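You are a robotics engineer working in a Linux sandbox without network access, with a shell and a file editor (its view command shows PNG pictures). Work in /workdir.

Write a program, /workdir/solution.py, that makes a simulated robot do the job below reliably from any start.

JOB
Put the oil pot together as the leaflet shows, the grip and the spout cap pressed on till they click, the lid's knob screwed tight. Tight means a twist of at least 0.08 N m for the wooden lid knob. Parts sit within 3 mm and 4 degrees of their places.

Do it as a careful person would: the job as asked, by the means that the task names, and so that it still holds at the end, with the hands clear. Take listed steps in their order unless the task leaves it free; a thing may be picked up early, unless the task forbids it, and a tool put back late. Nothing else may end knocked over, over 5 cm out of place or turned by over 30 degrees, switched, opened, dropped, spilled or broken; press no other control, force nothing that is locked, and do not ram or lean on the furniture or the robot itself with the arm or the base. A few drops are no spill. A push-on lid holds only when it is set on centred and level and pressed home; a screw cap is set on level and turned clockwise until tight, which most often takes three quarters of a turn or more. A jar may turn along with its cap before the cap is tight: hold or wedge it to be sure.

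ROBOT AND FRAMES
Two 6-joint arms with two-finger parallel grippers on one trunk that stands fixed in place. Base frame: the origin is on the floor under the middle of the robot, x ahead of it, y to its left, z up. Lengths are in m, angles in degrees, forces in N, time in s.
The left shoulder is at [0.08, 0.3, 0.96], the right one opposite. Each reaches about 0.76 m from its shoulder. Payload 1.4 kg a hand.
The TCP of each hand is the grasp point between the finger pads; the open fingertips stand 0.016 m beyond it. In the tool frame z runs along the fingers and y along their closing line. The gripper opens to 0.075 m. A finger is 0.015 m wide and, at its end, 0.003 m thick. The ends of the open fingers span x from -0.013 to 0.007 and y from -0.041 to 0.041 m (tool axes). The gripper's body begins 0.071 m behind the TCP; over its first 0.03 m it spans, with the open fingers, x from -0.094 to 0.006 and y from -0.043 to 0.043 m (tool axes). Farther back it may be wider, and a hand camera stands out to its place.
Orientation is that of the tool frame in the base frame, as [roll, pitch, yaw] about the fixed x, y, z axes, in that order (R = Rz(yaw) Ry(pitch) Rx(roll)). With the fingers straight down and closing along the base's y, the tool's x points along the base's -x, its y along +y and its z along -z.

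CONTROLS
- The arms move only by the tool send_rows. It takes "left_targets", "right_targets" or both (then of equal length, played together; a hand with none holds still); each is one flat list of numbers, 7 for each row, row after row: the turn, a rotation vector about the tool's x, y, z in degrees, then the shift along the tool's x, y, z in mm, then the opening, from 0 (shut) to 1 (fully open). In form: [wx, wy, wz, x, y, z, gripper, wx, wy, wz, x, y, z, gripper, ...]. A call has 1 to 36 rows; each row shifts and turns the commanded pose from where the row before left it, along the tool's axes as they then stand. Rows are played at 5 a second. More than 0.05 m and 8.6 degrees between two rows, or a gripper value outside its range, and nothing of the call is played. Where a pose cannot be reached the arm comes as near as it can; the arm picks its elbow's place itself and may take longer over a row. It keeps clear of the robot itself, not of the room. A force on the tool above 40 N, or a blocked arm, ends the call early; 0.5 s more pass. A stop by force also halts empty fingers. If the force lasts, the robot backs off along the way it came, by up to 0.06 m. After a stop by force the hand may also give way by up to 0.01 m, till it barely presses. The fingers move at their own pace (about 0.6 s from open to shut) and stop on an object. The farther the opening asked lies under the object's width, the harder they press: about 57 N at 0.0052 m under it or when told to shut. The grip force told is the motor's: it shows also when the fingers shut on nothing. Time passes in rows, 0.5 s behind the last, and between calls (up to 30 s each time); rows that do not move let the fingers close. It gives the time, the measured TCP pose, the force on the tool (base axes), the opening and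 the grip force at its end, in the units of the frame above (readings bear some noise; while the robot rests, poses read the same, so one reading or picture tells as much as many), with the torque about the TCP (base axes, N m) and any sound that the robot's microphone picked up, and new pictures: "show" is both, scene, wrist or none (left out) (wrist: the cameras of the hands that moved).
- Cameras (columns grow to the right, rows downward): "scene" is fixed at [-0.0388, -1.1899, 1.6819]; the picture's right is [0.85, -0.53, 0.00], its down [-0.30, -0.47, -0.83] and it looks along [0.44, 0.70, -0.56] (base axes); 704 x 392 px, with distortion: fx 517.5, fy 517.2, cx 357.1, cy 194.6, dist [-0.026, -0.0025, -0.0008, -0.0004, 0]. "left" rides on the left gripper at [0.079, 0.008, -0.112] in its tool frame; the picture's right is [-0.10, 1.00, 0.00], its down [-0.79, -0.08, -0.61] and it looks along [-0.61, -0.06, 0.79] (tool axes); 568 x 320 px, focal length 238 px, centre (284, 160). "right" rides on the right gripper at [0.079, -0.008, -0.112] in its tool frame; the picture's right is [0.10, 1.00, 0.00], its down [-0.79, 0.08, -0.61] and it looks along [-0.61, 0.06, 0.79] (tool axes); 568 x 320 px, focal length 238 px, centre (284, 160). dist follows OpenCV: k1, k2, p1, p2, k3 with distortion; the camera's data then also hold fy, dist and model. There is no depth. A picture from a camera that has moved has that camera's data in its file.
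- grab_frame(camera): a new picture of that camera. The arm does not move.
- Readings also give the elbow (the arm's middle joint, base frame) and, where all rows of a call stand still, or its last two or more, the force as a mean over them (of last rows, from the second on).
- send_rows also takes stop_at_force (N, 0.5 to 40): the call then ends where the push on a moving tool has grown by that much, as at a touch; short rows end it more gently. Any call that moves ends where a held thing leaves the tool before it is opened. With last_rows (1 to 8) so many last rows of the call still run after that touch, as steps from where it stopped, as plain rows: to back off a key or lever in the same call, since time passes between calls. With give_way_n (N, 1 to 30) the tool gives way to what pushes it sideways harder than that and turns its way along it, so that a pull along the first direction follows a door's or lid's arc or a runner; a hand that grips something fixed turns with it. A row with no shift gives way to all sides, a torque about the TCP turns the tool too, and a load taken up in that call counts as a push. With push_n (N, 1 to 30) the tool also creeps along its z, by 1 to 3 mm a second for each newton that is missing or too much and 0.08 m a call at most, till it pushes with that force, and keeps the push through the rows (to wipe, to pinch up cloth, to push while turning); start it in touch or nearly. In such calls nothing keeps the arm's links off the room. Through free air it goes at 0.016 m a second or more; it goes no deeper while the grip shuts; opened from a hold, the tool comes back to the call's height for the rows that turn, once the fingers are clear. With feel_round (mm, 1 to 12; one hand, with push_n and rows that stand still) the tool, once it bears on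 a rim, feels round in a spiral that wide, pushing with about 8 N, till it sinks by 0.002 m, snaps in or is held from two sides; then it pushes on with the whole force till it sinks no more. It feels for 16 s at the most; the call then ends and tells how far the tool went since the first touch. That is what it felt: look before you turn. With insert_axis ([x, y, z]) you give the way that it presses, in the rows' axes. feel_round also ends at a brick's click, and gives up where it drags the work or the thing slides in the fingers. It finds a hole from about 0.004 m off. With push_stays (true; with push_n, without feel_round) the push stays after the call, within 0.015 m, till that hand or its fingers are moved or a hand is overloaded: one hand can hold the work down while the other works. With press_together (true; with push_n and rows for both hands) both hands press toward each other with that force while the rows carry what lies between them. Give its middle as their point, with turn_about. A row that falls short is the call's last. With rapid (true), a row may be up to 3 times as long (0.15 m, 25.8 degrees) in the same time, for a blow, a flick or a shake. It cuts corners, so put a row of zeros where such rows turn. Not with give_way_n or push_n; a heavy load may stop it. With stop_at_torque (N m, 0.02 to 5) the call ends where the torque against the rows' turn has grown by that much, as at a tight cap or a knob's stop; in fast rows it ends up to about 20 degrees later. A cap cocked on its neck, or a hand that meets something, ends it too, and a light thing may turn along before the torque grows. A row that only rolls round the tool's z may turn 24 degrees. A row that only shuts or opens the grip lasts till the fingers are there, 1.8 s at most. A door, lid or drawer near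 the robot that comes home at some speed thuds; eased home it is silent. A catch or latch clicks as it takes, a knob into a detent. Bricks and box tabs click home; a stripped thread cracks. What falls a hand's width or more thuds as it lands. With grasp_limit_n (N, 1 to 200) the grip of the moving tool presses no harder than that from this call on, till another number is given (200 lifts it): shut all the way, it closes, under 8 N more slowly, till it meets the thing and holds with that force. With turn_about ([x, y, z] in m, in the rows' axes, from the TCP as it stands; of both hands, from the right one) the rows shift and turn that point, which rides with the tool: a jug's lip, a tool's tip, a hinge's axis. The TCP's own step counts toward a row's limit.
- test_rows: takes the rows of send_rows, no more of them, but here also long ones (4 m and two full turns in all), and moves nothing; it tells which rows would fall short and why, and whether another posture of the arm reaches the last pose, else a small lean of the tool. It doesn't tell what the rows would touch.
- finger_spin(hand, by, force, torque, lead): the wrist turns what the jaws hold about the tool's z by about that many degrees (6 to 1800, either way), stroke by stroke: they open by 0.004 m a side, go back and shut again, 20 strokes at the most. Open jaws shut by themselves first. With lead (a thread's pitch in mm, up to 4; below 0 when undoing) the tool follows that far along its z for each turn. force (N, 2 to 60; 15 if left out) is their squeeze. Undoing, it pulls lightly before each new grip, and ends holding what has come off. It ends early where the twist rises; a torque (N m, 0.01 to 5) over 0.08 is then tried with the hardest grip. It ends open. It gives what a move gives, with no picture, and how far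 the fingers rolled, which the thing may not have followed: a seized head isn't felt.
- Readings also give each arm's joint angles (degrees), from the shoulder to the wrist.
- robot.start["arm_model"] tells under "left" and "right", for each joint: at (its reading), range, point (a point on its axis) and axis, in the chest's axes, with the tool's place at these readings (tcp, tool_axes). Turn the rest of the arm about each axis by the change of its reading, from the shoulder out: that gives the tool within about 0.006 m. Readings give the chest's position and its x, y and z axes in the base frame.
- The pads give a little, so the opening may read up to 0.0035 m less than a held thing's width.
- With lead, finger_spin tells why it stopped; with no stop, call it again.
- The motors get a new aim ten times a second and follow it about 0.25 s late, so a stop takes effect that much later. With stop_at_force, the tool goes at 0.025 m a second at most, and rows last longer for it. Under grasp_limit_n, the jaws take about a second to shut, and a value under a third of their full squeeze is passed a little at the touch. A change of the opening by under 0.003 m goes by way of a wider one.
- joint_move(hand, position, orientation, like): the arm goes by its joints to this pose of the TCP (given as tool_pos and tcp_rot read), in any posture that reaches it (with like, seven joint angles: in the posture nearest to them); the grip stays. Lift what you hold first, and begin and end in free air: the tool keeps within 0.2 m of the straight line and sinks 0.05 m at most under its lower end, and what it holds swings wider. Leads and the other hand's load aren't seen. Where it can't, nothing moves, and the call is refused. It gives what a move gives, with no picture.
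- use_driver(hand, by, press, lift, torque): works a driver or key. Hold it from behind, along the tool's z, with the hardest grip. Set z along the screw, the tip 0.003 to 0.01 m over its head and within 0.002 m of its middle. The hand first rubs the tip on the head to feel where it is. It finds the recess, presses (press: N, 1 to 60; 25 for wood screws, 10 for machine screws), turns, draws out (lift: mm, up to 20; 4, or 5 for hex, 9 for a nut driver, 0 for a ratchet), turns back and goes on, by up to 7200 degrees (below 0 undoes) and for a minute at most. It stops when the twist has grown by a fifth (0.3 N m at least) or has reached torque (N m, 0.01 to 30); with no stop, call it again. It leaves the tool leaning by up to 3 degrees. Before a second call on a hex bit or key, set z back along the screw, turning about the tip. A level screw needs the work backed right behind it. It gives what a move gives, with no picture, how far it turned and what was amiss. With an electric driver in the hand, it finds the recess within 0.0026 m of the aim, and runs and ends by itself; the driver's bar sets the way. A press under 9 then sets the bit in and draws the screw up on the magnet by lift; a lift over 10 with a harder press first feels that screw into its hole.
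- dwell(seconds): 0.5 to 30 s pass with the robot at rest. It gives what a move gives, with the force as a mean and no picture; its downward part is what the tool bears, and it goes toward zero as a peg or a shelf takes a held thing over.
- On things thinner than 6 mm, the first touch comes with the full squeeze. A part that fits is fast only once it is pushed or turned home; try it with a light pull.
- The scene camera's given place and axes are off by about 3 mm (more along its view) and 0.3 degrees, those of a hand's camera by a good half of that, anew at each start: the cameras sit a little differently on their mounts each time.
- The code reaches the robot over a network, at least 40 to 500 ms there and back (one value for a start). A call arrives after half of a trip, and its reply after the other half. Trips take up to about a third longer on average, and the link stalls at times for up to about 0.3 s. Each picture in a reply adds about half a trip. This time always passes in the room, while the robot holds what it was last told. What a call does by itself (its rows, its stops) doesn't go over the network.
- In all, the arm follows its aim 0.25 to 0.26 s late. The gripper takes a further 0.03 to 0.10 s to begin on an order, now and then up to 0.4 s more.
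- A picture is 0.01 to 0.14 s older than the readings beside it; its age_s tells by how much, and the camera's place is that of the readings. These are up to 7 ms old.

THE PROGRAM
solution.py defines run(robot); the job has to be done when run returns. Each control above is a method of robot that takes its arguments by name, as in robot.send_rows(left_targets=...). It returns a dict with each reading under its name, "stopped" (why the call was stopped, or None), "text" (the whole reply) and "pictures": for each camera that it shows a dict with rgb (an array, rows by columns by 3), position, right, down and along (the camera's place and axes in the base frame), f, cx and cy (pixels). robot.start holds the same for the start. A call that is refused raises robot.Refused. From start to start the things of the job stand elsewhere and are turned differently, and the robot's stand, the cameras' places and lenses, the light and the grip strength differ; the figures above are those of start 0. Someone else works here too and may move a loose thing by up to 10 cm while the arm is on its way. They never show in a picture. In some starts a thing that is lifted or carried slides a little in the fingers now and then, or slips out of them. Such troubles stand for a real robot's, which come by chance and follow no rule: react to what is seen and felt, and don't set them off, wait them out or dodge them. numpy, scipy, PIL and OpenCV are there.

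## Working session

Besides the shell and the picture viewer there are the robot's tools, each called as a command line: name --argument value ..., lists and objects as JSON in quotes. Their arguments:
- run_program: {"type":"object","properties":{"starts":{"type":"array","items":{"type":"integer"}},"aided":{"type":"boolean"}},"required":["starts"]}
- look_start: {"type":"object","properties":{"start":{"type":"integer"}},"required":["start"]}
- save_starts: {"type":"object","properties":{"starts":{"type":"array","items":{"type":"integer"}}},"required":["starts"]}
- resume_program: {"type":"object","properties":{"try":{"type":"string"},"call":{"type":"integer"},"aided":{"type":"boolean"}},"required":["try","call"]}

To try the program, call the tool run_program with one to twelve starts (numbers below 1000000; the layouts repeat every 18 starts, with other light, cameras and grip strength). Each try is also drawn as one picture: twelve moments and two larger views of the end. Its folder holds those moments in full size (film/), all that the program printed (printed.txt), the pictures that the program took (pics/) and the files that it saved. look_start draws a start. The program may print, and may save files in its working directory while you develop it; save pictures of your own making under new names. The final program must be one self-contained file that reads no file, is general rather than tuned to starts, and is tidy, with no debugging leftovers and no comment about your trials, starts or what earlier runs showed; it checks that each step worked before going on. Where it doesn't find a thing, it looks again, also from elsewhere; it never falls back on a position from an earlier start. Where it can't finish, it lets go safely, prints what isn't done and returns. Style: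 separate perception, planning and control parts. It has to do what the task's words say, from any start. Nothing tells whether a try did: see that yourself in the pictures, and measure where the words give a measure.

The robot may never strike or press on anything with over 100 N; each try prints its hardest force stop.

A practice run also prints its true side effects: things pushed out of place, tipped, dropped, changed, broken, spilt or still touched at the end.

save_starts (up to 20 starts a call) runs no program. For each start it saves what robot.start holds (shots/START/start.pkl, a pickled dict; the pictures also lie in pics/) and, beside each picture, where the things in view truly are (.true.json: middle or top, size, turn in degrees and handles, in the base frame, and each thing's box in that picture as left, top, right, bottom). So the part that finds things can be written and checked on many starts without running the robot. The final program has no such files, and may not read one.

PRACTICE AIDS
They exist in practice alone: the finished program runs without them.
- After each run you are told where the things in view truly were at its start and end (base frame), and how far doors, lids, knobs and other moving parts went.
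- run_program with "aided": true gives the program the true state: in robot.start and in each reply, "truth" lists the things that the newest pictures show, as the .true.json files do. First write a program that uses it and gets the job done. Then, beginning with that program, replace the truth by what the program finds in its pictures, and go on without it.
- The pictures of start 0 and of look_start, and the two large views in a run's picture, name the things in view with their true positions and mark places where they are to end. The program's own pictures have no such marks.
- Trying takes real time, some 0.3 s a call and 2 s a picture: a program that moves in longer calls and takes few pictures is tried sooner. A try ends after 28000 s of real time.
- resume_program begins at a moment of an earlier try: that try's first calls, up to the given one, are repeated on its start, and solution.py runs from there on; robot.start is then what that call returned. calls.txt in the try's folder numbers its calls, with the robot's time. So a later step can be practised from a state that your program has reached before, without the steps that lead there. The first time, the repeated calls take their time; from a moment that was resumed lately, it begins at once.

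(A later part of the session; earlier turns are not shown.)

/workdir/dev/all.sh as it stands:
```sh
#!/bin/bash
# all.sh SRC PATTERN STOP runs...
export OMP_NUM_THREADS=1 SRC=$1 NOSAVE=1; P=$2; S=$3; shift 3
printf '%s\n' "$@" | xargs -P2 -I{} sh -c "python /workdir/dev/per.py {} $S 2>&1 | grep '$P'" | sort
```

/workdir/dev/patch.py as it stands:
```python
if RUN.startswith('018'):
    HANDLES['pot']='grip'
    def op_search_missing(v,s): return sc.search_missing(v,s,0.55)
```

```bash
cd /workdir && cat dev/per.py; time dev/all.sh /workdir/src HELD 125 018_start14 022_start132 022_start120 018_start7
```

```text
# per.py RUN [stop call]: perception-only replay of the recorded scene operations with the present source
import sys,pickle,glob,os
RUN=sys.argv[1]; os.makedirs('/tmp/rp/'+RUN,exist_ok=True); os.chdir('/tmp/rp/'+RUN); NOSAVE=os.environ.get('NOSAVE')
for f in sorted(glob.glob(os.environ.get('SRC','/workdir/src')+'/[a-z]_*.py'))+['/workdir/dev/spy.py']: exec(compile(open(f).read(),f,'exec'))
L,_=pickle.load(open(f'/workdir/runs/{RUN}/spy.pkl','rb')); N={r['n']:r for r in L}; ops=pickle.load(open(f'/workdir/runs/{RUN}/ops.pkl','rb'))
STOP=int(sys.argv[2]) if len(sys.argv)>2 else 1e9
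TRACE[0]=sys.stdout; SPY.start=L[0]; SPY.Refused=KeyError
ck=L[0].get('ck')
if ck: SPY.start=ck['start']
job=Job(SPY); sc=job.scene
if ck: restore(job,ck)
FITS=[]
wrap(Scene,'fuse',lambda self,r,view,name,fit,*a:SPY.quiet or FITS.append(dict(n=SPY.n,i=self.views.index(view),cam=view.camera,name=name,fit=tuple(fit),s=self.surprise,ok=r,root=self.root(name),told=view.told_pose,rd={h:tuple(x) for h,x in view.readings.items()},true=tpose(name),est=self.pose(name))))
if os.path.exists('/workdir/dev/patch.py'): exec(open('/workdir/dev/patch.py').read())
ERR=[]; HELD={}
for name,args,n,unsure in ops:
    if n>STOP: break
    SPY.n=n; SPY.see(N[n]); SPY.t=N[n].get('time_s') or SPY.t
    a=[(sc.views[x[1]] if x[0]=='view' else [sc.views[i] for i in x[1]] if x[0]=='views' else N[x[1]]) if isinstance(x,tuple) and isinstance(x[0],str) else x for x in args]
    if name=='add_view': a[1]=a[1]['pictures'][a[0]]
    if name=='make_sure' and a[0] in unsure and a[0] in sc.unsure: sc.unsure[a[0]]=min(unsure[a[0]],sc.unsure[a[0]])
    try: r=(globals().get('op_'+name) or getattr(sc,name))(*a)
    except KeyError as e: say('KEYERROR',name,e); continue
    if name=='slacken' and a[1:]==[0.3] and tpose('pot') is not None:
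        p=a[0]; e=(apply(sc.pose(p),np.array(MID[p])*MM)-SPY.truth[TN[p]]['centre'])-(apply(sc.pose('pot'),foot_on_pot(p))-apply(tpose('pot'),foot_on_pot(p)))
        HELD.setdefault(p,[]).append((length(e[:2])*1000,e[2]*1000,abs(tilt_of(sc.pose(p))/DEG-SPY.truth[TN[p]]['tilt'])))
    if name=='study':
        for p in ('cup','strainer','lid','knob'):
            if r.get(p) and sc.root(p)=='pot' and tpose(p) is not None:
                m=pose_to_step(inverse(tpose('pot')@frame(foot_on_pot(p)))@tpose(p))/U; e=sc.misfit(p)/U
                ERR.append((p,sc.root('lid')=='pot',*(e-m)[[0,1,2,5]])); say('   SITS',p,e,tmis(p))
s=np.array([f['s'] for f in FITS]); print('SUM',RUN,'fits',len(s),'median %.1f mean(clip70) %.2f'%(np.median(s),np.minimum(s,70).mean()),'>20:',(s>20).sum(),'>70:',(s>70).sum())
for p,l in(('cup',0),('cup',1),('strainer',0),('strainer',1),('lid',1),('knob',1)):
    e=np.array([x[2:] for x in ERR if x[:2]==(p,l)])
    if len(e): print('SUM  ',p,l,len(e),'mean',e.mean(0)[:3+(p=='strainer')],'rms',np.sqrt((e**2).mean(0))[:3+(p=='strainer')])
print('HELD',RUN,*[p[:3]+' %.1f,%.1f,t%.0f'%v[:2][-1] for p,v in HELD.items()])
for h in HANDS: print('SUM  ',h,*[(k[1],(sc.mean[v]/(U if k[1]=='foot' else DEG)).round(1).tolist()) for k,v in sc.at.items() if k[0]==h and k[1]!='play'])
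if not NOSAVE: pickle.dump((L,SPY.pics),open('spy.pkl','wb')); pickle.dump(FITS,open('fits.pkl','wb'))
HELD 018_start14 gri 0.8,0.0,t0 cap 1.7,0.6,t0
HELD 018_start7 gri 0.7,0.2,t0 cap 2.7,-0.3,t1
HELD 022_start120 gri 0.2,0.2,t0 cap 0.5,0.0,t1 cup 1.1,0.6,t0
HELD 022_start132 gri 0.4,-0.7,t0 cap 1.7,0.1,t0
real	0m29.896s
user	0m57.686s
sys	0m1.171s
```

```bash
cd /workdir && R=$(ls runs | grep -E '^(018|022)'); time dev/all.sh /workdir/src HELD 135 $R > /tmp/h_new.txt; dev/all.sh /workdir/src_022 HELD 135 $R > /tmp/h_old.txt; paste <(cut -c6-60 /tmp/h_new.txt) <(cut -d' ' -f3-6 /tmp/h_old.txt) | column -t -s$'\t'
```

```text
real	3m5.408s
user	5m48.733s
sys	0m6.050s
bash: column: command not found
```

```bash
cd /workdir && paste <(cut -d' ' -f2-6 /tmp/h_new.txt) <(cut -d' ' -f3-6 /tmp/h_old.txt)
```

```text
018_start10 gri 1.9,-0.1,t0 cap 1.1,-0.1,t0	gri 2.6,-0.4,t1 cap 1.2,-0.2,t1
018_start11 gri 1.7,0.3,t1 cap 0.5,0.1,t1	gri 1.7,0.3,t1 cap 0.5,0.1,t1
018_start13 gri 0.3,-0.4,t0 cap 1.1,-0.4,t1	gri 0.3,-0.5,t0 cap 1.1,-0.4,t1
018_start14 gri 0.8,0.0,t0 cap 1.7,0.6,t0	gri 1.4,-0.7,t3 cap 1.7,-0.4,t9
018_start16 gri 1.2,-0.4,t0 cap 0.9,0.3,t1	gri 1.2,-0.4,t0 cap 0.9,0.2,t1
018_start17 gri 1.4,-0.5,t0 cap 1.3,-0.0,t0	gri 1.5,-0.7,t1 cap 1.3,-0.0,t0
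018_start2 gri 1.5,-0.1,t1 cap 2.2,0.5,t0	gri 1.4,-0.1,t2 cap 2.1,0.5,t0
018_start3 gri 0.3,0.1,t0 cap 1.0,0.3,t0	gri 0.3,-0.1,t0 cap 1.0,0.3,t0
018_start4 gri 1.0,-0.7,t0 cap 0.4,-0.3,t0	gri 1.0,-0.8,t0 cap 0.4,-0.4,t0
018_start6 gri 1.4,0.4,t0 cap 0.4,0.8,t0	gri 1.4,0.5,t0 cap 0.9,0.5,t0
018_start7 gri 0.7,0.2,t0 cap 2.7,-0.3,t1	gri 0.8,0.1,t0 cap 4.1,-1.2,t0
022_start100 gri 1.3,0.4,t0 cap 1.0,0.4,t1	gri 1.4,0.4,t0 cap 1.0,0.4,t1
022_start105 gri 1.2,0.4,t0 cap 0.9,-0.3,t1	gri 1.2,0.1,t1 cap 0.9,-0.3,t1
022_start107 gri 0.9,-0.9,t1 cap 1.4,-0.7,t0	gri 1.1,-1.1,t1 cap 1.5,-0.7,t0
022_start108 gri 0.7,-0.3,t0 cap 1.3,-0.5,t1	gri 0.7,-0.5,t0 cap 3.7,-2.1,t1
022_start109 gri 0.6,-0.1,t0 cap 1.0,-0.4,t0	gri 0.6,-0.1,t0 cap 1.0,-0.7,t1
022_start120 gri 0.2,0.2,t0 cap 0.5,0.0,t1	gri 0.1,0.0,t0 cap 0.5,-0.0,t1
022_start132 gri 0.4,-0.7,t0 cap 1.7,0.1,t0	gri 0.5,-0.8,t0 cap 4.5,-1.8,t10
022_start135 gri 1.8,-0.4,t0 cap 0.8,-0.5,t1	gri 1.8,-0.4,t0 cap 0.9,-0.5,t1
022_start147 gri 0.7,0.4,t0 cap 0.2,0.1,t1	gri 0.6,0.3,t0 cap 0.3,-0.0,t1
022_start152 gri 0.5,-0.5,t1 cap 0.5,0.7,t0	gri 0.5,-0.5,t1 cap 0.4,0.5,t0
022_start5 gri 1.1,-0.1,t0 cap 0.7,-0.1,t0	gri 1.1,-0.1,t0 cap 0.7,-0.1,t0
022_start6 gri 0.9,0.5,t0 cap 0.7,0.5,t1	gri 1.0,0.4,t0 cap 0.8,0.3,t0
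```

```bash
cd /workdir && cat dev/calls.py; grep -n -i -E "press_on|Setback" runs/022_start132/trace.txt | head -30; cat dev/spy.py
```

```text
exec(open('/workdir/dev/off.py').read())
np.set_printoptions(suppress=True,linewidth=220,precision=1)
def aims(run):
    L,_=pickle.load(open(f'/workdir/runs/{run}/spy.pkl','rb'))
    ck=L[0].get('ck'); S=ck['start'] if ck else L[0]
    CH={h:Chain(S,h) for h in HANDS}; A={h:ck['arms'][h][0] if ck else read_hand(S,h).pose for h in HANDS}
    for r in L:
        if r['call']=='send_rows':
            h=[k for k in r['args'] if 'targets' in k][0][:-8]; R=np.reshape(r['args'][h+'_targets'],(-1,7))
            for row in R: A[h]=A[h]@step_to_pose(np.r_[row[3:6]*MM,row[:3]*DEG])
            rd=read_hand(r,h)
            if r['stopped'] or 'out of reach' in r['text']: A[h]=rd.pose
            yield r,h,R,rd,A[h],CH[h]
if __name__=='__main__':
  for r,h,R,rd,A,ch in aims(sys.argv[1]):
    if int(sys.argv[2])<=r['n']<=int(sys.argv[3]):
        print(r['n'],h[0],len(R),'pos',(rd.pose[:3,3]*1000).round(),'lag',(rd.pose-A)[:3,3]*1000,'q',rd.joints/DEG,'q-aim',(ch.solve(rd.pose)-ch.solve(A))[:4]/DEG,'F',rd.force.round(),'w',round(rd.opening*1000),'pic' if r.get('pictures') else '',(r['stopped'] or '')[:60])
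92:[102 184s 271r] SETBACK <run_path>.Setback: stopped in row 3 (right hand): the arm was blocked; the commanded pose is now the measured one
102:[109 201s 299r] SETBACK <run_path>.Setback: the right hand is at the end of its reach
118:[143 245s 374r] SETBACK <run_path>.Setback: stopped in row 2 (right hand): the arm was blocked (hand on something outside); the commanded pose is now the measured one
125:[146 254s 387r] SETBACK <run_path>.Setback: the pot is not where it was
146:[172 295s 460r] SETBACK <run_path>.Setback: the cap does not go on
162:[199 333s 527r] SETBACK <run_path>.Setback: stopped in row 3 (right hand): the arm was blocked (hand on something outside); the commanded pose is now the measured one
172:[208 352s 558r] SETBACK <run_path>.Setback: the right hand is at the end of its reach
188:[237 392s 634r] SETBACK <run_path>.Setback: stopped in row 2 (right hand): the arm was blocked (hand on something outside); the commanded pose is now the measured one
203:[262 426s 693r] SETBACK <run_path>.Setback: the cap does not go on
218:[287 458s 746r] SETBACK <run_path>.Setback: the cap does not go on
234:[319 498s 810r] SETBACK <run_path>.Setback: stopped in row 2 (right hand): the arm was blocked (hand on something outside); the commanded pose is now the measured one
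250:[354 543s 883r] SETBACK <run_path>.Setback: stopped in row 2 (right hand): the arm was blocked (hand on something outside); the commanded pose is now the measured one
265:[387 588s 954r] SETBACK <run_path>.Setback: the cap did not click
281:[407 619s 1009r] SETBACK <run_path>.Setback: stopped in row 3 (right hand): the arm was blocked (hand on something outside); the commanded pose is now the measured one
297:[445 667s 1091r] SETBACK <run_path>.Setback: stopped in row 2 (right hand): the arm was blocked (hand on something outside); the commanded pose is now the measured one
312:[480 714s 1196r] SETBACK <run_path>.Setback: the cap did not click
317:[482 716s 1201r] SETBACK <run_path>.Setback: the cap cannot be put down as it is held
321:[482 716s 1202r] SETBACK <run_path>.Setback: the cap cannot be put down as it is held
325:[482 716s 1203r] SETBACK <run_path>.Setback: the cap cannot be put down as it is held
329:[482 716s 1203r] SETBACK <run_path>.Setback: the cap cannot be put down as it is held
333:[482 716s 1204r] SETBACK <run_path>.Setback: the cap cannot be put down as it is held
337:[482 716s 1205r] SETBACK <run_path>.Setback: the cap cannot be put down as it is held
341:[482 716s 1205r] SETBACK <run_path>.Setback: the cap cannot be put down as it is held
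345:[482 716s 1206r] SETBACK <run_path>.Setback: the cap cannot be put down as it is held
349:[482 716s 1206r] SETBACK <run_path>.Setback: the cap cannot be put down as it is held
353:[482 716s 1207r] SETBACK <run_path>.Setback: the cap cannot be put down as it is held
357:[482 716s 1208r] SETBACK <run_path>.Setback: the cap cannot be put down as it is held
361:[482 716s 1208r] SETBACK <run_path>.Setback: the cap cannot be put down as it is held
365:[482 716s 1209r] SETBACK <run_path>.Setback: the cap cannot be put down as it is held
369:[482 716s 1210r] SETBACK <run_path>.Setback: the cap cannot be put down as it is held


import pickle, os, time, traceback
np.set_printoptions(suppress=True,linewidth=220,precision=1)
U=spread(1,1,1,1)
TN={'pot':'oil pot','cup':'filter cup','lid':'oil pot lid','strainer':'mesh strainer','cartridge':'charcoal cartridge','grip':'wooden grip','knob':'wooden lid knob','cap':'spout cap'}
MID={'pot':[7,0,50],'strainer':[0,-13.5,12.3],'cup':[0,0,39],'lid':[0,0,17.4],'cartridge':[0,0,21],'grip':[0,0,33],'knob':[0,0,13],'cap':[0,0,9]}
TRACE=[None]; T0=time.time()
def say(*a):
    if TRACE[0] is None: TRACE[0]=open('trace.txt','w')
    print(f'[{SPY.n} {SPY.t:.0f}s {time.time()-T0:.0f}r]',*a,file=TRACE[0],flush=True)
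class Spy:
    def __init__(s): s.n=0; s.log=[]; s.truth={}; s.pics=[]; s.last=None; s.t=0; s.quiet=0; s.viewn=[]
    def see(s,r):
        for th in r.get('truth') or []: s.truth[th['name']]=th
    def __getattr__(s,k):
        f=getattr(s.robot,k)
        if k in('start','Refused'): return f
        def call(**kw):
            r=f(**kw); s.n+=1; s.see(r); s.last=r
            s.log.append(dict(r,call=k,args=kw,n=s.n))
            odd=[l for l in r['text'].split('\n') if l.strip() and not l.startswith(('time_s','left_','right_','chest','truth','stops so far','head pan','left joints allow','right joints allow'))]
            if k!='grab_frame' and (r['stopped'] or (odd and 'show' not in kw) or 'heard' in r['text']): say('  TEXT',{a:b for a,b in kw.items() if 'targets' not in a},' | '.join(odd)[:400])
            if r.get('time_s'): s.t=r['time_s']
            return r
        return call
SPY=Spy()
def tdiff(scene,n):
    th=SPY.truth.get(TN[n])
    if th is None or n not in scene.local: return ''
    T=scene.pose(n); return f"err{(apply(T,np.array(MID[n])*MM)-th['centre'])*1000} tilt {tilt_of(T)/DEG:.1f}/{th['tilt']}"+(f" yaw {wrapped(yaw_of(T)-th['yaw']*DEG)/DEG:.1f}" if n in('pot','strainer') else '')
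def tpose(n):
    th=SPY.truth.get(TN[n]); return th and upright(th['centre'],th['yaw']*DEG)@frame(-np.array(MID[n])*MM)
def tmis(n):
    if tpose(n) is None or tpose('pot') is None: return ''
    m=pose_to_step(inverse(tpose('pot')@frame(foot_on_pot(n)))@tpose(n))/U
    return f"TRUE{m[:3]} t{SPY.truth[TN[n]]['tilt']}"+(f" y{m[5]:.0f}" if n=='strainer' else '')
def wrap(cls,name,after=None,before=None):
    f=getattr(cls,name)
    def g(self,*a,**k):
        if before: before(self,*a,**k)
        r=f(self,*a,**k)
        if after: after(self,r,*a,**k)
        return r
    setattr(cls,name,g)
NOTES=[]; LAST={}
_cs=colour_share
def colour_share(*a): LAST['col']=_cs(*a); return LAST['col']
_ip=is_plain
def is_plain(*a): LAST['plain']=np.array(a[:2],float); return _ip(*a)
wrap(Scene,'fit',lambda self,r,*a:LAST.update(fit=r))
wrap(Scene,'sightings',lambda self,r,*a:LAST.update(sight=r))
def _b(self,*a): self.surprise=-1
def _a(self,r,view,name,*a):
    f=LAST['fit']
    if f and not SPY.quiet: NOTES.append(f"{name[:4]}{'+' if r else '?' if r is None else '-'}%.2f/%d/%.1f/%.1f/%.0f"%(f.share,f.count,*LAST['col'],self.surprise))
wrap(Scene,'confirm',_a,_b)
wrap(Scene,'add_view',lambda self,r,*a:SPY.viewn.append(SPY.n))
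def keep(self,view):
    st=self.setting(view); i=self.views.index(view)
    SPY.pics.append(dict(n=SPY.viewn[i],i=i,cam=view.camera,P={n:self.in_view(view,n)[0] for n in self.local},arms=(st[0][0].planes,st[0][0].first,st[0][1])))
def _a(self,r,view):
    say('look',self.views.index(view),view.camera,' '.join(NOTES).replace('0.','.')); NOTES.clear(); keep(self,view)
wrap(Scene,'study',_a)
wrap(Scene,'search',lambda self,r,view,name,*a:(LAST.get('sight') or a[1:]==(180,)) and say('  search',self.views.index(view),name,r,[(round(float(s),2),(p[:2,3]*1000).round().tolist(),round(tilt_of(p)/DEG)) for s,p in LAST.get('sight',[])[:2]],tdiff(self,name)),lambda *a:LAST.pop('sight',0))
wrap(Scene,'find_turn',lambda self,r,name,v:say('  turn',name,r,len(v),LAST['plain'],tdiff(self,name)))
def _b(self,name,v): SPY.quiet=1; LAST['plain']=None
def _a(self,r,name,v): SPY.quiet=0; say('  lie',name,r,len(v),LAST['plain'],tdiff(self,name))
wrap(Scene,'find_lie',_a,_b)
wrap(Scene,'lose',None,lambda self,name:say('LOST',name,self.pose(name)[:3,3]*1000,'by',self.carrier[name]))
wrap(Arm,'settle',lambda self,r,goal,*a,**k:say('  settle',self.hand,self.error(goal)/U))
wrap(Arm,'set_fingers',lambda self,r,o,**k:say('  fingers',self.hand,round(o*1000,1),'->',round(self.reading.opening*1000,1),SPY.last[self.hand+'_gripper_force']))
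wrap(Arm,'travel',lambda self,r,goal,*a:say('  travel',self.hand,goal[:3,3]*1000,'q',(self.reading.joints/DEG).round(),'err',self.error(goal)/U))
wrap(Arm,'back_off',lambda self,r:say('  backoff',self.hand,self.pose[:3,3]*1000))
SINK=[]
def _st(self): return '%.1f,%.1f,%.1f L%.0f F%.0f'%(*(-self.error(SINK[0])[:3]*1000),self.lag[2]*1000,self.reading.force[2])
wrap(Arm,'move',lambda self,r,*a,**k:SINK and SINK.append(_st(self)))
def _a(self,r,*a,**k): say('  sink',round(r*1000,1),' | '.join(SINK[1:][-9:])); del SINK[1:]
def _b(self,goal,*a,**k): SINK[:]=[goal]
wrap(Arm,'sink',_a,_b)
wrap(Job,'press_on',lambda self,*a:say('  press',' | '.join(SINK[1:])))
def stack(sc,*names):
    for n in names: n in sc.local and say('   SITS',n,sc.misfit(n)/U,tmis(n))
wrap(Job,'take',lambda self,r,name:say('took',name,self.scene.carrier[name],'lean',round(180-tilt_of(self.scene.local[name])/DEG),tdiff(self.scene,name)))
wrap(Job,'line_up',lambda self,r,name,stop:say('lined',name,tdiff(self.scene,name),'pot',tdiff(self.scene,'pot'),r[1]))
wrap(Job,'put_on',lambda self,r,name,stop:(say('PUT',name,'pot',SPY.truth.get(TN['pot'],{}).get('centre'),SPY.truth.get(TN['pot'],{}).get('yaw')),stack(self.scene,name)))
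wrap(Job,'put_down',lambda self,r,name,pose:say('PUTDOWN',name,pose[:3,3]*1000,tdiff(self.scene,name)))
wrap(Job,'slide',lambda self,r,name:say('SLID',r,name,self.scene.pose(name)[:3,3]*1000),lambda self,name:(checkpoint(self,'slide'),say('SLIDE',name,self.scene.pose(name)[:3,3]*1000)))
wrap(Job,'push_tab',lambda self,r:say('PUSHED',r))
wrap(Lookout,'inspect_top',lambda self,r:stack(self.scene,'strainer'))
wrap(Lookout,'inspect',lambda self,r,name,*a:(say('inspected',name,len(r)),stack(self.scene,*[n for n in('cup','strainer','lid',name)[:3+(name not in LOOSE)] if self.scene.root(n)=='pot'])))
wrap(Lookout,'seek',lambda self,r,name:say('found',name,tdiff(self.scene,name)),lambda self,name:say('SEEK',name))
REL=[None,0]
def _rel():
    t=SPY.truth
    if TN['knob'] not in t or TN['lid'] not in t: return ''
    rel=t[TN['knob']]['yaw']-t[TN['lid']]['yaw']
    if REL[0] is not None: REL[1]+=wrapped((rel-REL[0]+40)*DEG)/DEG-40
    REL[0]=rel; return f"REL {REL[1]:.0f} lidyaw {t[TN['lid']]['yaw']} knobz {t[TN['knob']]['foot_top_z'][0]-t[TN['lid']]['foot_top_z'][0]:.3f} t{t[TN['knob']]['tilt']}"
wrap(Arm,'twist',lambda self,r,axis,angle,shift,*a,**k:say('  twist',round(angle/DEG),'stop',r,'shift',shift[:2]*1000),lambda self,axis,*a,**k:say('  before',_rel(),'lid',self.scene.misfit('lid')[:2]*1000,tmis('lid'),'str',tmis('strainer'),'cup',tmis('cup'),'inhand',apply(inverse(self.pose),axis)*1000))
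wrap(Job,'recover',lambda self,r:checkpoint(self,'rec'),lambda self:say('SETBACK',traceback.format_exc().strip().split('\n')[-1][:200]))
OPS=[]; DEPTH=[0]
def record(name):
    f=getattr(Scene,name)
    def g(self,*a):
        if not DEPTH[0]:
            b=[('view',self.views.index(x)) if isinstance(x,View) else ('views',[self.views.index(v) for v in x]) if isinstance(x,list) else ('reply',SPY.n) if isinstance(x,dict) else x for x in a]
            OPS.append((name,b,SPY.n,dict(self.unsure)))
        DEPTH[0]+=1
        try: return f(self,*a)
        finally: DEPTH[0]-=1
    setattr(Scene,name,g)
for _n in 'note add_view find_board study search_missing make_sure search search_seat pick_up slacken loosen place leave_on_board stir lose disbelieve leave_on_pot leave_shifted doubt find_turn'.split():
    if hasattr(Scene,_n): record(_n)
SK=('mean','covariance','local','carrier','board','unsure','doubts','dropped','mishaps')
def checkpoint(job,tag):
    sc=job.scene
    pickle.dump(dict(n=SPY.n,start={k:v for k,v in job.first.items() if k!='pictures'},scene={k:getattr(sc,k) for k in SK},readings={h:tuple(sc.readings[h]) for h in HANDS},arms={h:(a.aim,a.opening) for h,a in job.arms.items()},step=job.step,slides=job.slides,screwed=job.screwed,truth=SPY.truth),open(f'ck_{SPY.n}.pkl','wb')); say('CHECKPOINT',tag)
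def restore(job,ck):
    for k,v in ck['scene'].items(): setattr(job.scene,k,v)
    for h,a in job.arms.items(): a.aim,a.opening=ck['arms'][h]
    job.scene.readings={h:Reading(*ck['readings'][h]) for h in HANDS}
    job.scene.unsure={n:0 for n in job.scene.unsure}; job.slides=ck['slides']; job.screwed=ck['screwed']; job.first=ck['start']; SPY.n=ck['n']; SPY.truth.update(ck['truth']); job.skip=ck['step']
_attempt=Job.attempt
def attempt(self,step):
    self.step+=1
    if self.step<self.skip: return True
    if self.step==1: [say(n,tdiff(self.scene,n)) for n in SHAPES]
    if self.step: checkpoint(self,f'step {self.step}')
    return _attempt(self,step)
Job.attempt=attempt
def run(robot):
    SPY.robot=robot; SPY.see(robot.start); SPY.log.append(dict(robot.start,call='start',n=0))
    if robot.start.get('time_s',1)>0:
        ck=pickle.load(open(open('/workdir/dev/resume.txt').read().strip(),'rb')); SPY.start=ck['start']; job=Job(SPY); restore(job,ck); SPY.log[0]['ck']=ck
    else:
        job=Job(SPY); job.first=robot.start; job.skip=0
    job.step=-1; SPY.job=job
    try:
        job.run(); SPY.grab_frame(camera='scene'); say('END'); stack(job.scene,*SEATS); say(_rel())
    except Exception: traceback.print_exc(); say(traceback.format_exc())
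    pickle.dump((SPY.log,SPY.pics),open('spy.pkl','wb')); pickle.dump(OPS,open('ops.pkl','wb'))
```

```bash
cd /workdir && for r in $(ls runs | grep -E '^(018|022)'); do grep -h "  press " runs/$r/trace.txt | head -2 | awk -v r=$r -F'|' '{s=""; for(i=(NF>4?NF-4:2);i<=NF;i++) s=s"|"$i; print r,s}'; done
```

```text
018_start10 
018_start10 |[142 301s 477r]   press 2.4,-0.5,3.6 L19 F3 | 2.2,-0.1,3.0 L28 F4 | 2.3,-0.6,2.5 L37 F6 | 3.3,-0.5,2.0 L46 F8 | 3.4,-0.1,0.8 L53 F7
018_start11 
018_start11 | -0.0,-0.5,3.4 L20 F4 | -0.1,-0.6,2.9 L27 F3 | -0.3,0.1,1.2 L32 F5
018_start13 
018_start13 |[93 161s 264r]   press 0.7,-0.4,4.4 L16 F5 | 0.4,-0.9,4.0 L23 F7 | 0.5,-0.2,3.2 L30 F8 | 0.1,-0.9,3.1 L38 F9 | -0.5,-0.8,1.7 L44 F10
018_start14 
018_start14 | 1.1,0.2,3.5 L35 F3 | 2.0,1.2,2.9 L43 F10 | 2.7,2.3,2.0 L50 F9 | 3.7,6.2,-0.9 L59 F8 | 5.9,7.7,-3.7 L72 F10
018_start16 
018_start16 |[94 200s 304r]   press -0.3,-0.1,3.9 L12 F0 | -0.1,-1.1,4.1 L19 F8 | -0.5,-1.0,3.2 L24 F5 | -0.5,-0.7,2.9 L29 F8 | -0.8,-0.1,1.6 L34 F8
018_start17 
018_start17 | 0.8,0.4,3.8 L18 F4 | 0.5,0.2,3.8 L24 F6 | 0.5,0.7,2.6 L28 F10
018_start2 
018_start2 |[118 213s 344r]   press 1.0,-0.5,4.1 L8 F2 | 1.0,-0.3,3.9 L12 F4 | 0.9,-0.3,3.6 L15 F5 | 1.1,0.0,3.5 L18 F7 | 0.8,0.3,2.1 L21 F8
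018_start3 
018_start3 |[90 165s 264r]   press 0.1,0.4,4.8 L11 F-1 | 0.1,-0.1,4.4 L16 F2 | 0.2,-0.5,4.0 L20 F6 | -0.1,0.1,4.2 L26 F9 | -0.7,0.4,2.8 L29 F10
018_start4 
018_start4 | 0.1,0.0,4.2 L20 F6 | 0.5,0.6,3.8 L26 F7 | 1.2,0.7,3.4 L32 F8 | 2.7,1.2,2.0 L36 F9 | 3.9,1.4,0.7 L43 F9
018_start5 
018_start5 |[91 172s 277r]   press -0.3,-0.6,3.7 L11 F3 | -0.2,-0.1,3.3 L16 F3 | -0.3,-0.3,3.1 L21 F5 | -0.6,-0.9,2.2 L25 F6 | -0.6,-0.2,1.6 L29 F9
018_start6 
018_start7 
018_start7 | 3.2,-1.2,1.0 L20 F5
022_start100 
022_start100 
022_start105 
022_start105 |[116 202s 328r]   press -0.1,-1.4,3.9 L12 F2 | -0.2,-1.6,3.8 L17 F5 | -0.4,-1.8,3.8 L23 F7 | -1.2,-2.9,3.1 L28 F7 | -1.6,-2.2,2.0 L33 F7
022_start107 
022_start107 | 1.7,0.0,3.8 L16 F4 | 1.7,0.0,3.5 L21 F6 | 2.0,0.3,3.2 L26 F8 | 2.2,0.4,3.3 L32 F10 | 1.9,1.0,2.0 L37 F11
022_start108 
022_start108 |[101 193s 273r]   press 2.3,0.5,2.3 L12 F2 | 2.4,1.4,1.7 L17 F2 | 2.4,1.8,1.4 L22 F5 | 2.0,2.0,1.1 L27 F9 | 1.9,1.9,-0.0 L32 F9
022_start109 
022_start109 |[93 171s 271r]   press 0.3,-1.2,4.4 L12 F3 | 0.1,-1.6,4.0 L18 F5 | 0.1,-2.0,3.5 L23 F9 | -0.1,-2.2,3.4 L29 F10 | -0.9,-1.7,2.2 L33 F10
022_start120 
022_start120 | -0.1,-1.2,4.0 L20 F5 | -0.4,-1.7,3.9 L26 F7 | -1.3,-1.9,2.8 L32 F8
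022_start132 | 2.1,0.6,3.3 L15 F5
022_start135 
022_start135 | -1.1,-1.8,3.8 L11 F4 | -1.2,-2.2,3.7 L14 F9 | -1.0,-1.9,3.3 L17 F8 | -1.5,-2.4,3.1 L20 F8 | -2.1,-2.1,2.0 L23 F10
022_start147 
022_start147 | -0.1,1.4,4.8 L14 F1 | -0.1,1.6,4.3 L18 F8 | -0.4,1.6,4.1 L23 F5 | -0.4,1.8,3.8 L27 F10 | -0.8,1.7,2.6 L32 F12
022_start152 
022_start152 | 1.6,-2.0,4.3 L19 F7 | 1.2,-1.6,4.1 L25 F9 | 1.1,-2.0,3.3 L30 F5 | 1.3,-2.3,3.3 L36 F10 | 1.0,-2.3,1.8 L42 F11
022_start5 
022_start5 | -0.7,-1.6,3.4 L14 F5 | -0.8,-1.8,3.6 L19 F7 | -1.0,-2.1,3.2 L23 F8 | -1.4,-3.0,2.6 L27 F7 | -2.2,-3.1,1.2 L32 F8
022_start6 
022_start6 | 2.0,6.3,-0.8 L69 F8
```

```bash
cd /workdir && for r in 022_start6 022_start100 018_start6 022_start105; do echo == $r; awk '/took grip/{p=1} /step 3/{p=0} p' runs/$r/trace.txt | grep -E "sink|press|lined|PUT|SETB|TEXT" | cut -c1-330; done
```

```text
== 022_start6
[41 96s 137r] lined grip err[-0.8  1.   0.4] tilt 0.2/0 pot err[-1.8  1.5 -0.1] tilt 0.1/0 yaw 0.2 ['left', 'right']
[53 105s 156r]   TEXT {} heard: snap
[54 107s 157r]   sink 3.3 -0.2,-0.4,24.5 L1 F-2 | 0.5,-1.0,19.9 L2 F0 | 0.2,0.0,13.6 L2 F-1 | 0.3,-0.1,8.8 L3 F1 | 0.9,0.1,5.1 L4 F2 | 0.6,-0.7,5.4 L7 F2 | 0.7,-0.6,4.9 L9 F3 | 0.5,-0.5,3.8 L11 F4 | 0.0,-0.5,3.3 L13 F3
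[54 107s 157r]   press 
[60 115s 168r] PUT grip pot [0.531, -0.035, 0.838] 178.0
[72 141s 193r]   sink 0.1 0.6,0.6,8.5 L3 F1 | -0.4,0.2,3.4 L2 F3 | -0.0,-0.1,1.9 L2 F4 | 0.5,-0.3,0.1 L2 F1
[85 167s 234r] lined cap err[-0.9  1.4  0. ] tilt 0.2/0 pot err[-1.6  1.1 -0.1] tilt 0.1/0 yaw 0.5 ['right', 'left']
[89 171s 241r]   sink 11.5 0.7,0.5,16.5 L3 F1 | 1.2,1.1,13.2 L6 F3 | 1.0,1.5,12.2 L11 F5 | 2.9,2.4,11.5 L16 F5
[91 172s 245r]   TEXT {} heard: snap
[91 174s 245r]   press 0.3,4.7,1.6 L57 F10 | 2.0,6.3,-0.8 L69 F8
[98 183s 258r] PUT cap pot [0.533, -0.042, 0.838] -174.0
== 022_start100
[41 92s 136r] lined grip err[-0.4 -0.9  0.3] tilt 0.1/0 pot err[-1.3 -1.2  0. ] tilt 0.1/0 yaw 0.2 ['right', 'left']
[51 100s 151r]   TEXT {} heard: snap
[53 102s 155r]   sink 3.7 0.4,-0.5,26.2 L4 F0 | -0.2,0.4,19.4 L4 F-1 | 0.0,-0.7,14.2 L4 F1 | 0.1,-1.0,7.5 L4 F0 | 0.4,0.6,4.7 L5 F3 | 0.6,0.6,4.9 L7 F3 | 0.4,0.6,4.2 L9 F2 | 0.9,-0.2,3.7 L12 F2 | 1.1,-0.3,3.7 L15 F4
[53 102s 155r]   press 
[59 110s 167r] PUT grip pot [0.578, -0.061, 0.838] 100.0
[72 153s 220r]   sink 0.3 -0.3,-0.1,8.8 L3 F2 | -0.1,-0.0,4.1 L2 F1 | -0.6,0.1,1.6 L2 F2 | -0.2,0.3,0.3 L2 F1
[83 177s 263r]   sink 0.6 -0.2,0.8,8.6 L2 F0 | -0.5,0.4,4.4 L2 F2 | -0.5,0.0,2.7 L2 F1 | 0.2,0.3,1.2 L3 F1 | 0.5,-0.5,0.6 L4 F3
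[87 183s 270r] PUTDOWN cap [ 455.3 -116.8  801.5] err[-1.5  1.1 -0.5] tilt 97.0/90
[92 202s 289r] SETBACK <run_path>.Setback: the cap cannot be made out
[105 229s 320r]   sink 0.7 0.9,1.2,8.9 L3 F1 | -0.4,0.5,3.8 L2 F1 | -0.3,1.0,2.8 L3 F1 | -0.4,0.2,0.7 L3 F0
[122 260s 369r] lined cap err[-0.1 -0.   0.5] tilt 0.1/1 pot err[-1.   0.4 -0. ] tilt 0.0/0 yaw 0.0 ['right', 'left']
[126 264s 375r]   sink 11.1 1.1,0.7,16.9 L5 F0 | 1.0,1.0,11.8 L6 F3 | 2.0,-0.4,11.4 L12 F2 | 3.4,1.1,11.1 L17 F5
[127 264s 378r]   TEXT {} heard: snap
[127 265s 378r]   press 0.8,2.6,1.0 L45 F7
[133 273s 390r] PUT cap pot [0.578, -0.061, 0.838] 101.0
== 018_start6
[41 97s 147r] lined grip err[-1.   2.3  0.6] tilt 0.2/0 pot err[-1.6  1.7 -0.1] tilt 0.1/0 yaw 0.4 ['left', 'right']
[52 105s 165r]   TEXT {} heard: snap
[53 107s 167r]   sink 4.0 0.8,-0.3,28.7 L3 F1 | 1.0,-0.0,22.6 L3 F2 | 0.8,0.8,17.0 L3 F1 | 0.3,0.5,11.1 L4 F2 | 0.7,0.6,5.8 L4 F3 | 0.3,-0.2,5.5 L6 F3 | 0.1,-0.4,5.1 L9 F3 | 0.2,0.2,4.1 L11 F1 | 0.2,-0.2,4.0 L14 F4
[53 107s 167r]   press 
[58 113s 176r] PUT grip pot [0.531, -0.035, 0.838] 178.0
[70 139s 204r]   sink -0.3 0.2,0.4,10.1 L4 F2 | 0.4,0.9,4.9 L4 F1 | -0.6,0.3,1.5 L3 F1 | -0.3,0.2,-0.3 L3 F1
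[87 171s 244r]   sink -1.1 -0.1,1.4,7.9 L2 F3 | -0.1,1.0,4.2 L2 F1 | 0.3,0.8,2.8 L3 F1 | -0.7,-0.1,-1.1 L1 F1
[98 194s 286r] lined cap err[-0.1  2.2  0.3] tilt 0.5/0 pot err[-1.   0.9 -0.1] tilt 0.1/0 yaw 0.6 ['right', 'left']
[106 201s 301r]   sink 4.4 0.6,0.2,16.0 L1 F0 | 0.6,-0.1,8.2 L-1 F0 | 0.6,-0.1,5.6 L0 F-2 | 0.9,0.7,5.2 L3 F1 | 1.0,0.6,5.1 L5 F3 | 1.0,0.1,4.6 L7 F0 | 0.8,1.3,4.6 L10 F2 | 1.6,0.8,4.4 L13 F5
[115 209s 322r]   TEXT {} stopped in row 4 (right hand): the arm was blocked (hand on something outside); the commanded pose is now the measured one
[115 211s 322r] SETBACK <run_path>.Setback: stopped in row 4 (right hand): the arm was blocked (hand on something outside); the commanded pose is now the measured one
[125 232s 362r] lined cap err[-0.8  0.9  0.1] tilt 1.3/0 pot err[-2.8  2.4 -0.1] tilt 0.1/0 yaw -8.5 ['right', 'left']
[130 236s 372r]   sink 12.6 -0.2,0.3,14.8 L-8 F2 | 1.1,0.7,14.4 L-3 F3 | 3.0,1.2,13.2 L2 F5 | 1.8,0.9,13.0 L8 F1 | 2.1,1.0,12.6 L14 F3
[130 236s 372r] SETBACK <run_path>.Setback: the cap does not go on
[141 257s 410r] lined cap err[-1.7  0.9 -1.1] tilt 5.6/5 pot err[-1.6  3.1 -0.1] tilt 0.1/0 yaw -12.7 ['right', 'left']
[155 269s 433r]   sink 0.7 0.5,0.4,3.1 L-2 F1 | 0.5,0.6,2.7 L0 F2 | 1.2,0.8,2.2 L2 F1 | 1.8,0.7,1.1 L3 F2 | 1.9,-0.2,1.4 L4 F1 | 2.1,0.0,1.3 L5 F4 | 2.5,-0.4,1.1 L7 F2 | 2.6,0.5,1.6 L10 F3 | 2.4,0.4,0.7 L12 F4
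[161 274s 449r]   TEXT {} stopped in row 5 (right hand): the arm was blocked (hand on something outside); the commanded pose is now the measured one
[161 276s 449r] SETBACK <run_path>.Setback: stopped in row 5 (right hand): the arm was blocked (hand on something outside); the commanded pose is now the measured one
[171 296s 488r] lined cap err[-1.1  1.9 -1.4] tilt 1.3/10 pot err[-2.   3.6 -0.1] tilt 0.1/0 yaw -14.8 ['right', 'left']
[177 302s 497r]   sink 0.3 -1.6,-1.3,15.8 L-10 F1 | 0.6,-0.5,11.5 L-8 F2 | 0.4,-0.8,6.5 L-8 F0 | -0.0,-0.9,2.3 L-9 F0 | -0.1,-0.3,1.0 L-8 F3 | 0.1,-0.4,0.3 L-8 F-1
[178 303s 500r] SETBACK <run_path>.Setback: the cap did not click
[195 333s 556r] lined cap err[-0.7  2.1 -0.4] tilt 0.1/8 pot err[-1.6  2.9 -0.1] tilt 0.1/0 yaw -13.1 ['right', 'left']
[201 338s 564r]   sink 0.6 0.5,1.0,18.2 L10 F1 | 0.1,0.7,10.7 L8 F0 | -1.1,0.2,3.9 L7 F0 | 0.1,0.6,1.9 L8 F2 | 0.3,1.3,1.0 L10 F2 | 0.4,1.5,0.6 L12 F4
[208 345s 579r] SETBACK <run_path>.Setback: the cap did not click
[229 379s 639r] lined cap err[-2.3  2.5 -0. ] tilt 0.2/1 pot err[-2.   3.1 -0.1] tilt 0.1/0 yaw -16.3 ['right', 'left']
[232 382s 643r]   sink -1.7 -1.6,-0.5,10.0 L1 F0 | -0.1,0.8,7.7 L4 F-2 | -1.9,0.0,-1.7 L-2 F0
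[233 383s 646r] SETBACK <run_path>.Setback: the cap did not click
[251 413s 700r] lined cap err[-0.8  2.  -0.9] tilt 0.2/11 pot err[-1.4  3.8 -0.1] tilt 0.1/0 yaw -15.1 ['right', 'left']
[257 418s 709r]   sink 2.8 0.4,1.1,18.5 L8 F1 | 0.5,0.9,12.7 L8 F2 | 0.3,0.3,5.7 L7 F2 | 0.7,0.8,3.4 L8 F1 | 1.2,0.7,2.9 L11 F2 | 1.5,0.7,2.8 L13 F2
[265 426s 727r]   TEXT {} stopped in row 3 (right hand): the arm was blocked (hand on something outside); the commanded pose is now the measured one
[265 427s 727r] SETBACK <run_path>.Setback: stopped in row 3 (right hand): the arm was blocked (hand on something outside); the commanded pose is now the measured one
[275 449s 767r] lined cap err[-0.7  0.3 -0.9] tilt 1.4/11 pot err[-1.6  3.  -0.1] tilt 0.1/0 yaw -15.1 ['right', 'left']
[280 453s 774r]   sink -0.7 -0.6,-0.8,11.8 L-14 F-1 | -0.9,0.9,5.0 L-15 F-0 | 0.3,-0.7,5.2 L-12 F1 | 1.4,-0.7,4.4 L-10 F1 | 0.8,-0.9,-0.7 L-13 F1
[281 455s 778r] SETBACK <run_path>.Setback: the cap did not click
[295 482s 823r] lined cap err[-0.9  2.4 -0.6] tilt 0.4/1 pot err[-2.1  3.3 -0.1] tilt 0.2/0 yaw -14.9 ['right', 'left']
[302 488s 833r]   sink 0.1 -0.2,0.9,16.9 L-7 F2 | -0.7,0.3,8.8 L-9 F-2 | 0.0,-0.4,5.7 L-7 F2 | 0.0,0.2,4.4 L-6 F1 | 0.6,-0.6,1.2 L-7 F0 | 0.5,-0.6,1.0 L-6 F2 | 0.5,-0.6,0.1 L-6 F1
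[304 491s 839r] SETBACK <run_path>.Setback: the cap did not click
[315 514s 880r] lined cap err[-2.1  0.6 -0.5] tilt 2.2/1 pot err[-2.5  1.6 -0.1] tilt 0.2/0 yaw -14.5 ['right', 'left']
[324 522s 894r]   sink -0.2 -2.2,-0.6,12.8 L-14 F1 | 0.7,0.7,11.4 L-10 F2 | -1.0,-0.9,2.7 L-13 F-0 | 0.0,-0.3,3.9 L-10 F1 | -0.4,0.1,2.8 L-9 F-0 | -0.3,0.0,2.8 L-7 F2 | -0.1,-0.1,2.4 L-5 F2 | 0.5,-0.1,1.8 L-4 F2 | 1.4,-0.7,-0.2 L-4 F1
[331 528s 912r]   TEXT {} stopped in row 4 (right hand): the arm was blocked (hand on something outside); the commanded pose is now the measured one
[331 530s 912r] SETBACK <run_path>.Setback: stopped in row 4 (right hand): the arm was blocked (hand on something outside); the commanded pose is now the measured one
[350 561s 966r] lined cap err[-1.8 -0.1  0.1] tilt 0.3/1 pot err[-3.2  2.7 -0.2] tilt 0.2/0 yaw -17.1 ['right', 'left']
[357 567s 978r]   sink -1.3 1.7,0.4,21.5 L4 F0 | 0.2,-1.2,11.5 L0 F1 | -0.0,1.0,9.1 L4 F1 | -0.3,0.6,4.8 L4 F-2 | 0.4,0.8,5.5 L7 F2 | -0.4,0.2,1.6 L6 F1 | 0.1,0.1,-1.3 L6 F2
[359 570s 985r] SETBACK <run_path>.Setback: the cap did not click
[378 601s 1038r] lined cap err[-0.5  0.6  0.9] tilt 0.1/1 pot err[-2.3  3.3 -0.2] tilt 0.2/0 yaw -17.6 ['right', 'left']
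[384 606s 1048r]   sink 0.8 -0.1,0.4,14.8 L2 F0 | -1.5,-0.9,7.5 L1 F-0 | -0.6,-0.1,7.9 L5 F0 | 0.9,0.2,6.0 L7 F0 | 1.4,0.8,3.2 L7 F-1 | 1.2,0.5,0.8 L8 F1
[393 614s 1069r]   TEXT {} stopped in row 4 (right hand): the arm was blocked (hand on something outside); the commanded pose is now the measured one
[393 616s 1069r] SETBACK <run_path>.Setback: stopped in row 4 (right hand): the arm was blocked (hand on something outside); the commanded pose is now the measured one
[407 643s 1102r] lined cap err[-2.4  2.  -1.8] tilt 0.5/10 pot err[-3.7  3.2 -0.2] tilt 0.2/0 yaw -20.3 ['right', 'left']
[412 648s 1107r]   sink 0.5 0.3,0.9,18.1 L8 F2 | -0.9,1.0,10.5 L7 F1 | -0.5,1.7,5.6 L7 F1 | -0.7,1.3,2.2 L7 F1 | 0.1,1.0,0.5 L8 F1
[416 653s 1115r] SETBACK <run_path>.Setback: the cap did not click
[426 677s 1148r]   TEXT {} right hand out of reach, approached as far as the arm can: row 1 (row 1: the arm is stretched; short by 0.003 m and 0.0 degrees)
[426 678s 1148r] SETBACK <run_path>.Setback: the right hand is at the end of its reach
[443 705s 1182r] lined cap err[-3.   2.7 -1.1] tilt 0.2/10 pot err[-3.4  3.1 -0.2] tilt 0.2/0 yaw -21.0 ['right', 'left']
[449 710s 1190r]   sink -0.6 0.2,0.3,16.0 L-0 F1 | 0.7,-0.1,8.3 L-2 F-1 | 1.3,-0.2,7.9 L2 F1 | -0.6,-0.1,1.7 L-0 F-1 | 0.8,1.1,2.2 L2 F0 | 0.3,1.2,-0.6 L1 F4
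[452 713s 1198r]   TEXT {} stopped in row 10 (right hand): the arm was blocked (hand on something outside); the commanded pose is now the measured one
[452 717s 1198r] SETBACK <run_path>.Setback: stopped in row 10 (right hand): the arm was blocked (hand on something outside); the commanded pose is now the measured one
[461 738s 1231r] lined cap err[-2.5  1.1 -1.5] tilt 1.6/11 pot err[-3.6  2.9 -0.2] tilt 0.2/0 yaw -20.6 ['right', 'left']
[468 745s 1239r]   sink -1.6 -1.5,0.2,12.4 L-13 F-0 | 0.2,0.9,8.4 L-11 F1 | 1.0,-0.2,6.1 L-9 F1 | 0.3,-0.5,3.2 L-9 F-2 | 0.4,-0.2,3.8 L-7 F0 | 0.6,-0.0,2.9 L-6 F2 | -0.2,-0.4,-1.6 L-8 F2
[469 747s 1243r] SETBACK <run_path>.Setback: the cap did not click
== 022_start105
[43 100s 155r] lined grip err[2.  0.4 0.3] tilt 0.2/1 pot err[ 2.6 -0.6  0.1] tilt 0.1/0 yaw -0.1 ['right', 'left']
[48 104s 163r]   sink 40.5 1.1,0.4,46.7 L-2 F1 | 1.1,-0.3,43.7 L1 F2 | 0.7,0.5,41.6 L5 F1 | 1.3,1.1,41.0 L11 F6 | 2.5,1.1,40.5 L16 F7
[51 107s 169r] SETBACK <run_path>.Setback: the grip does not go on
[61 129s 207r] lined grip err[2.8 1.1 0.4] tilt 0.5/2 pot err[2.3 0.1 0. ] tilt 0.0/0 yaw -0.0 ['right', 'left']
[72 137s 225r]   TEXT {} heard: snap
[73 138s 226r]   sink 4.0 0.5,0.5,27.0 L2 F1 | 0.1,0.7,21.3 L2 F2 | 0.6,-0.1,15.1 L2 F2 | 0.4,1.0,10.1 L3 F0 | 0.3,0.6,6.3 L4 F1 | 0.5,0.6,5.5 L6 F3 | 0.4,0.9,5.2 L9 F4 | 0.9,0.9,4.1 L11 F9 | 1.5,0.9,4.0 L14 F8
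[73 138s 226r]   press 
[78 144s 234r] PUT grip pot [0.493, -0.058, 0.838] -89.0
[89 161s 253r]   sink 0.2 -0.2,-1.3,10.5 L4 F2 | -1.2,-0.2,4.3 L3 F-0 | -0.7,-0.2,2.4 L4 F1 | -0.4,-0.6,0.9 L4 F2 | 0.1,-0.1,0.2 L4 F1
[104 192s 308r] lined cap err[ 3.6  0.7 -0.3] tilt 0.3/1 pot err[ 3.3 -0.2  0. ] tilt 0.1/0 yaw 0.0 ['left', 'right']
[111 198s 319r]   sink 4.1 0.2,-0.7,18.2 L3 F0 | -0.3,0.2,12.4 L3 F1 | 0.4,-0.2,8.0 L5 F4 | 0.4,0.2,4.1 L5 F2 | 0.4,-0.9,4.1 L7 F2 | 0.8,-0.5,4.3 L10 F4 | 0.9,-0.4,4.1 L13 F6
[116 201s 328r]   TEXT {} heard: snap
[116 202s 328r]   press -0.1,-1.4,3.9 L12 F2 | -0.2,-1.6,3.8 L17 F5 | -0.4,-1.8,3.8 L23 F7 | -1.2,-2.9,3.1 L28 F7 | -1.6,-2.2,2.0 L33 F7
[122 210s 340r] PUT cap pot [0.493, -0.058, 0.838] -89.0
```

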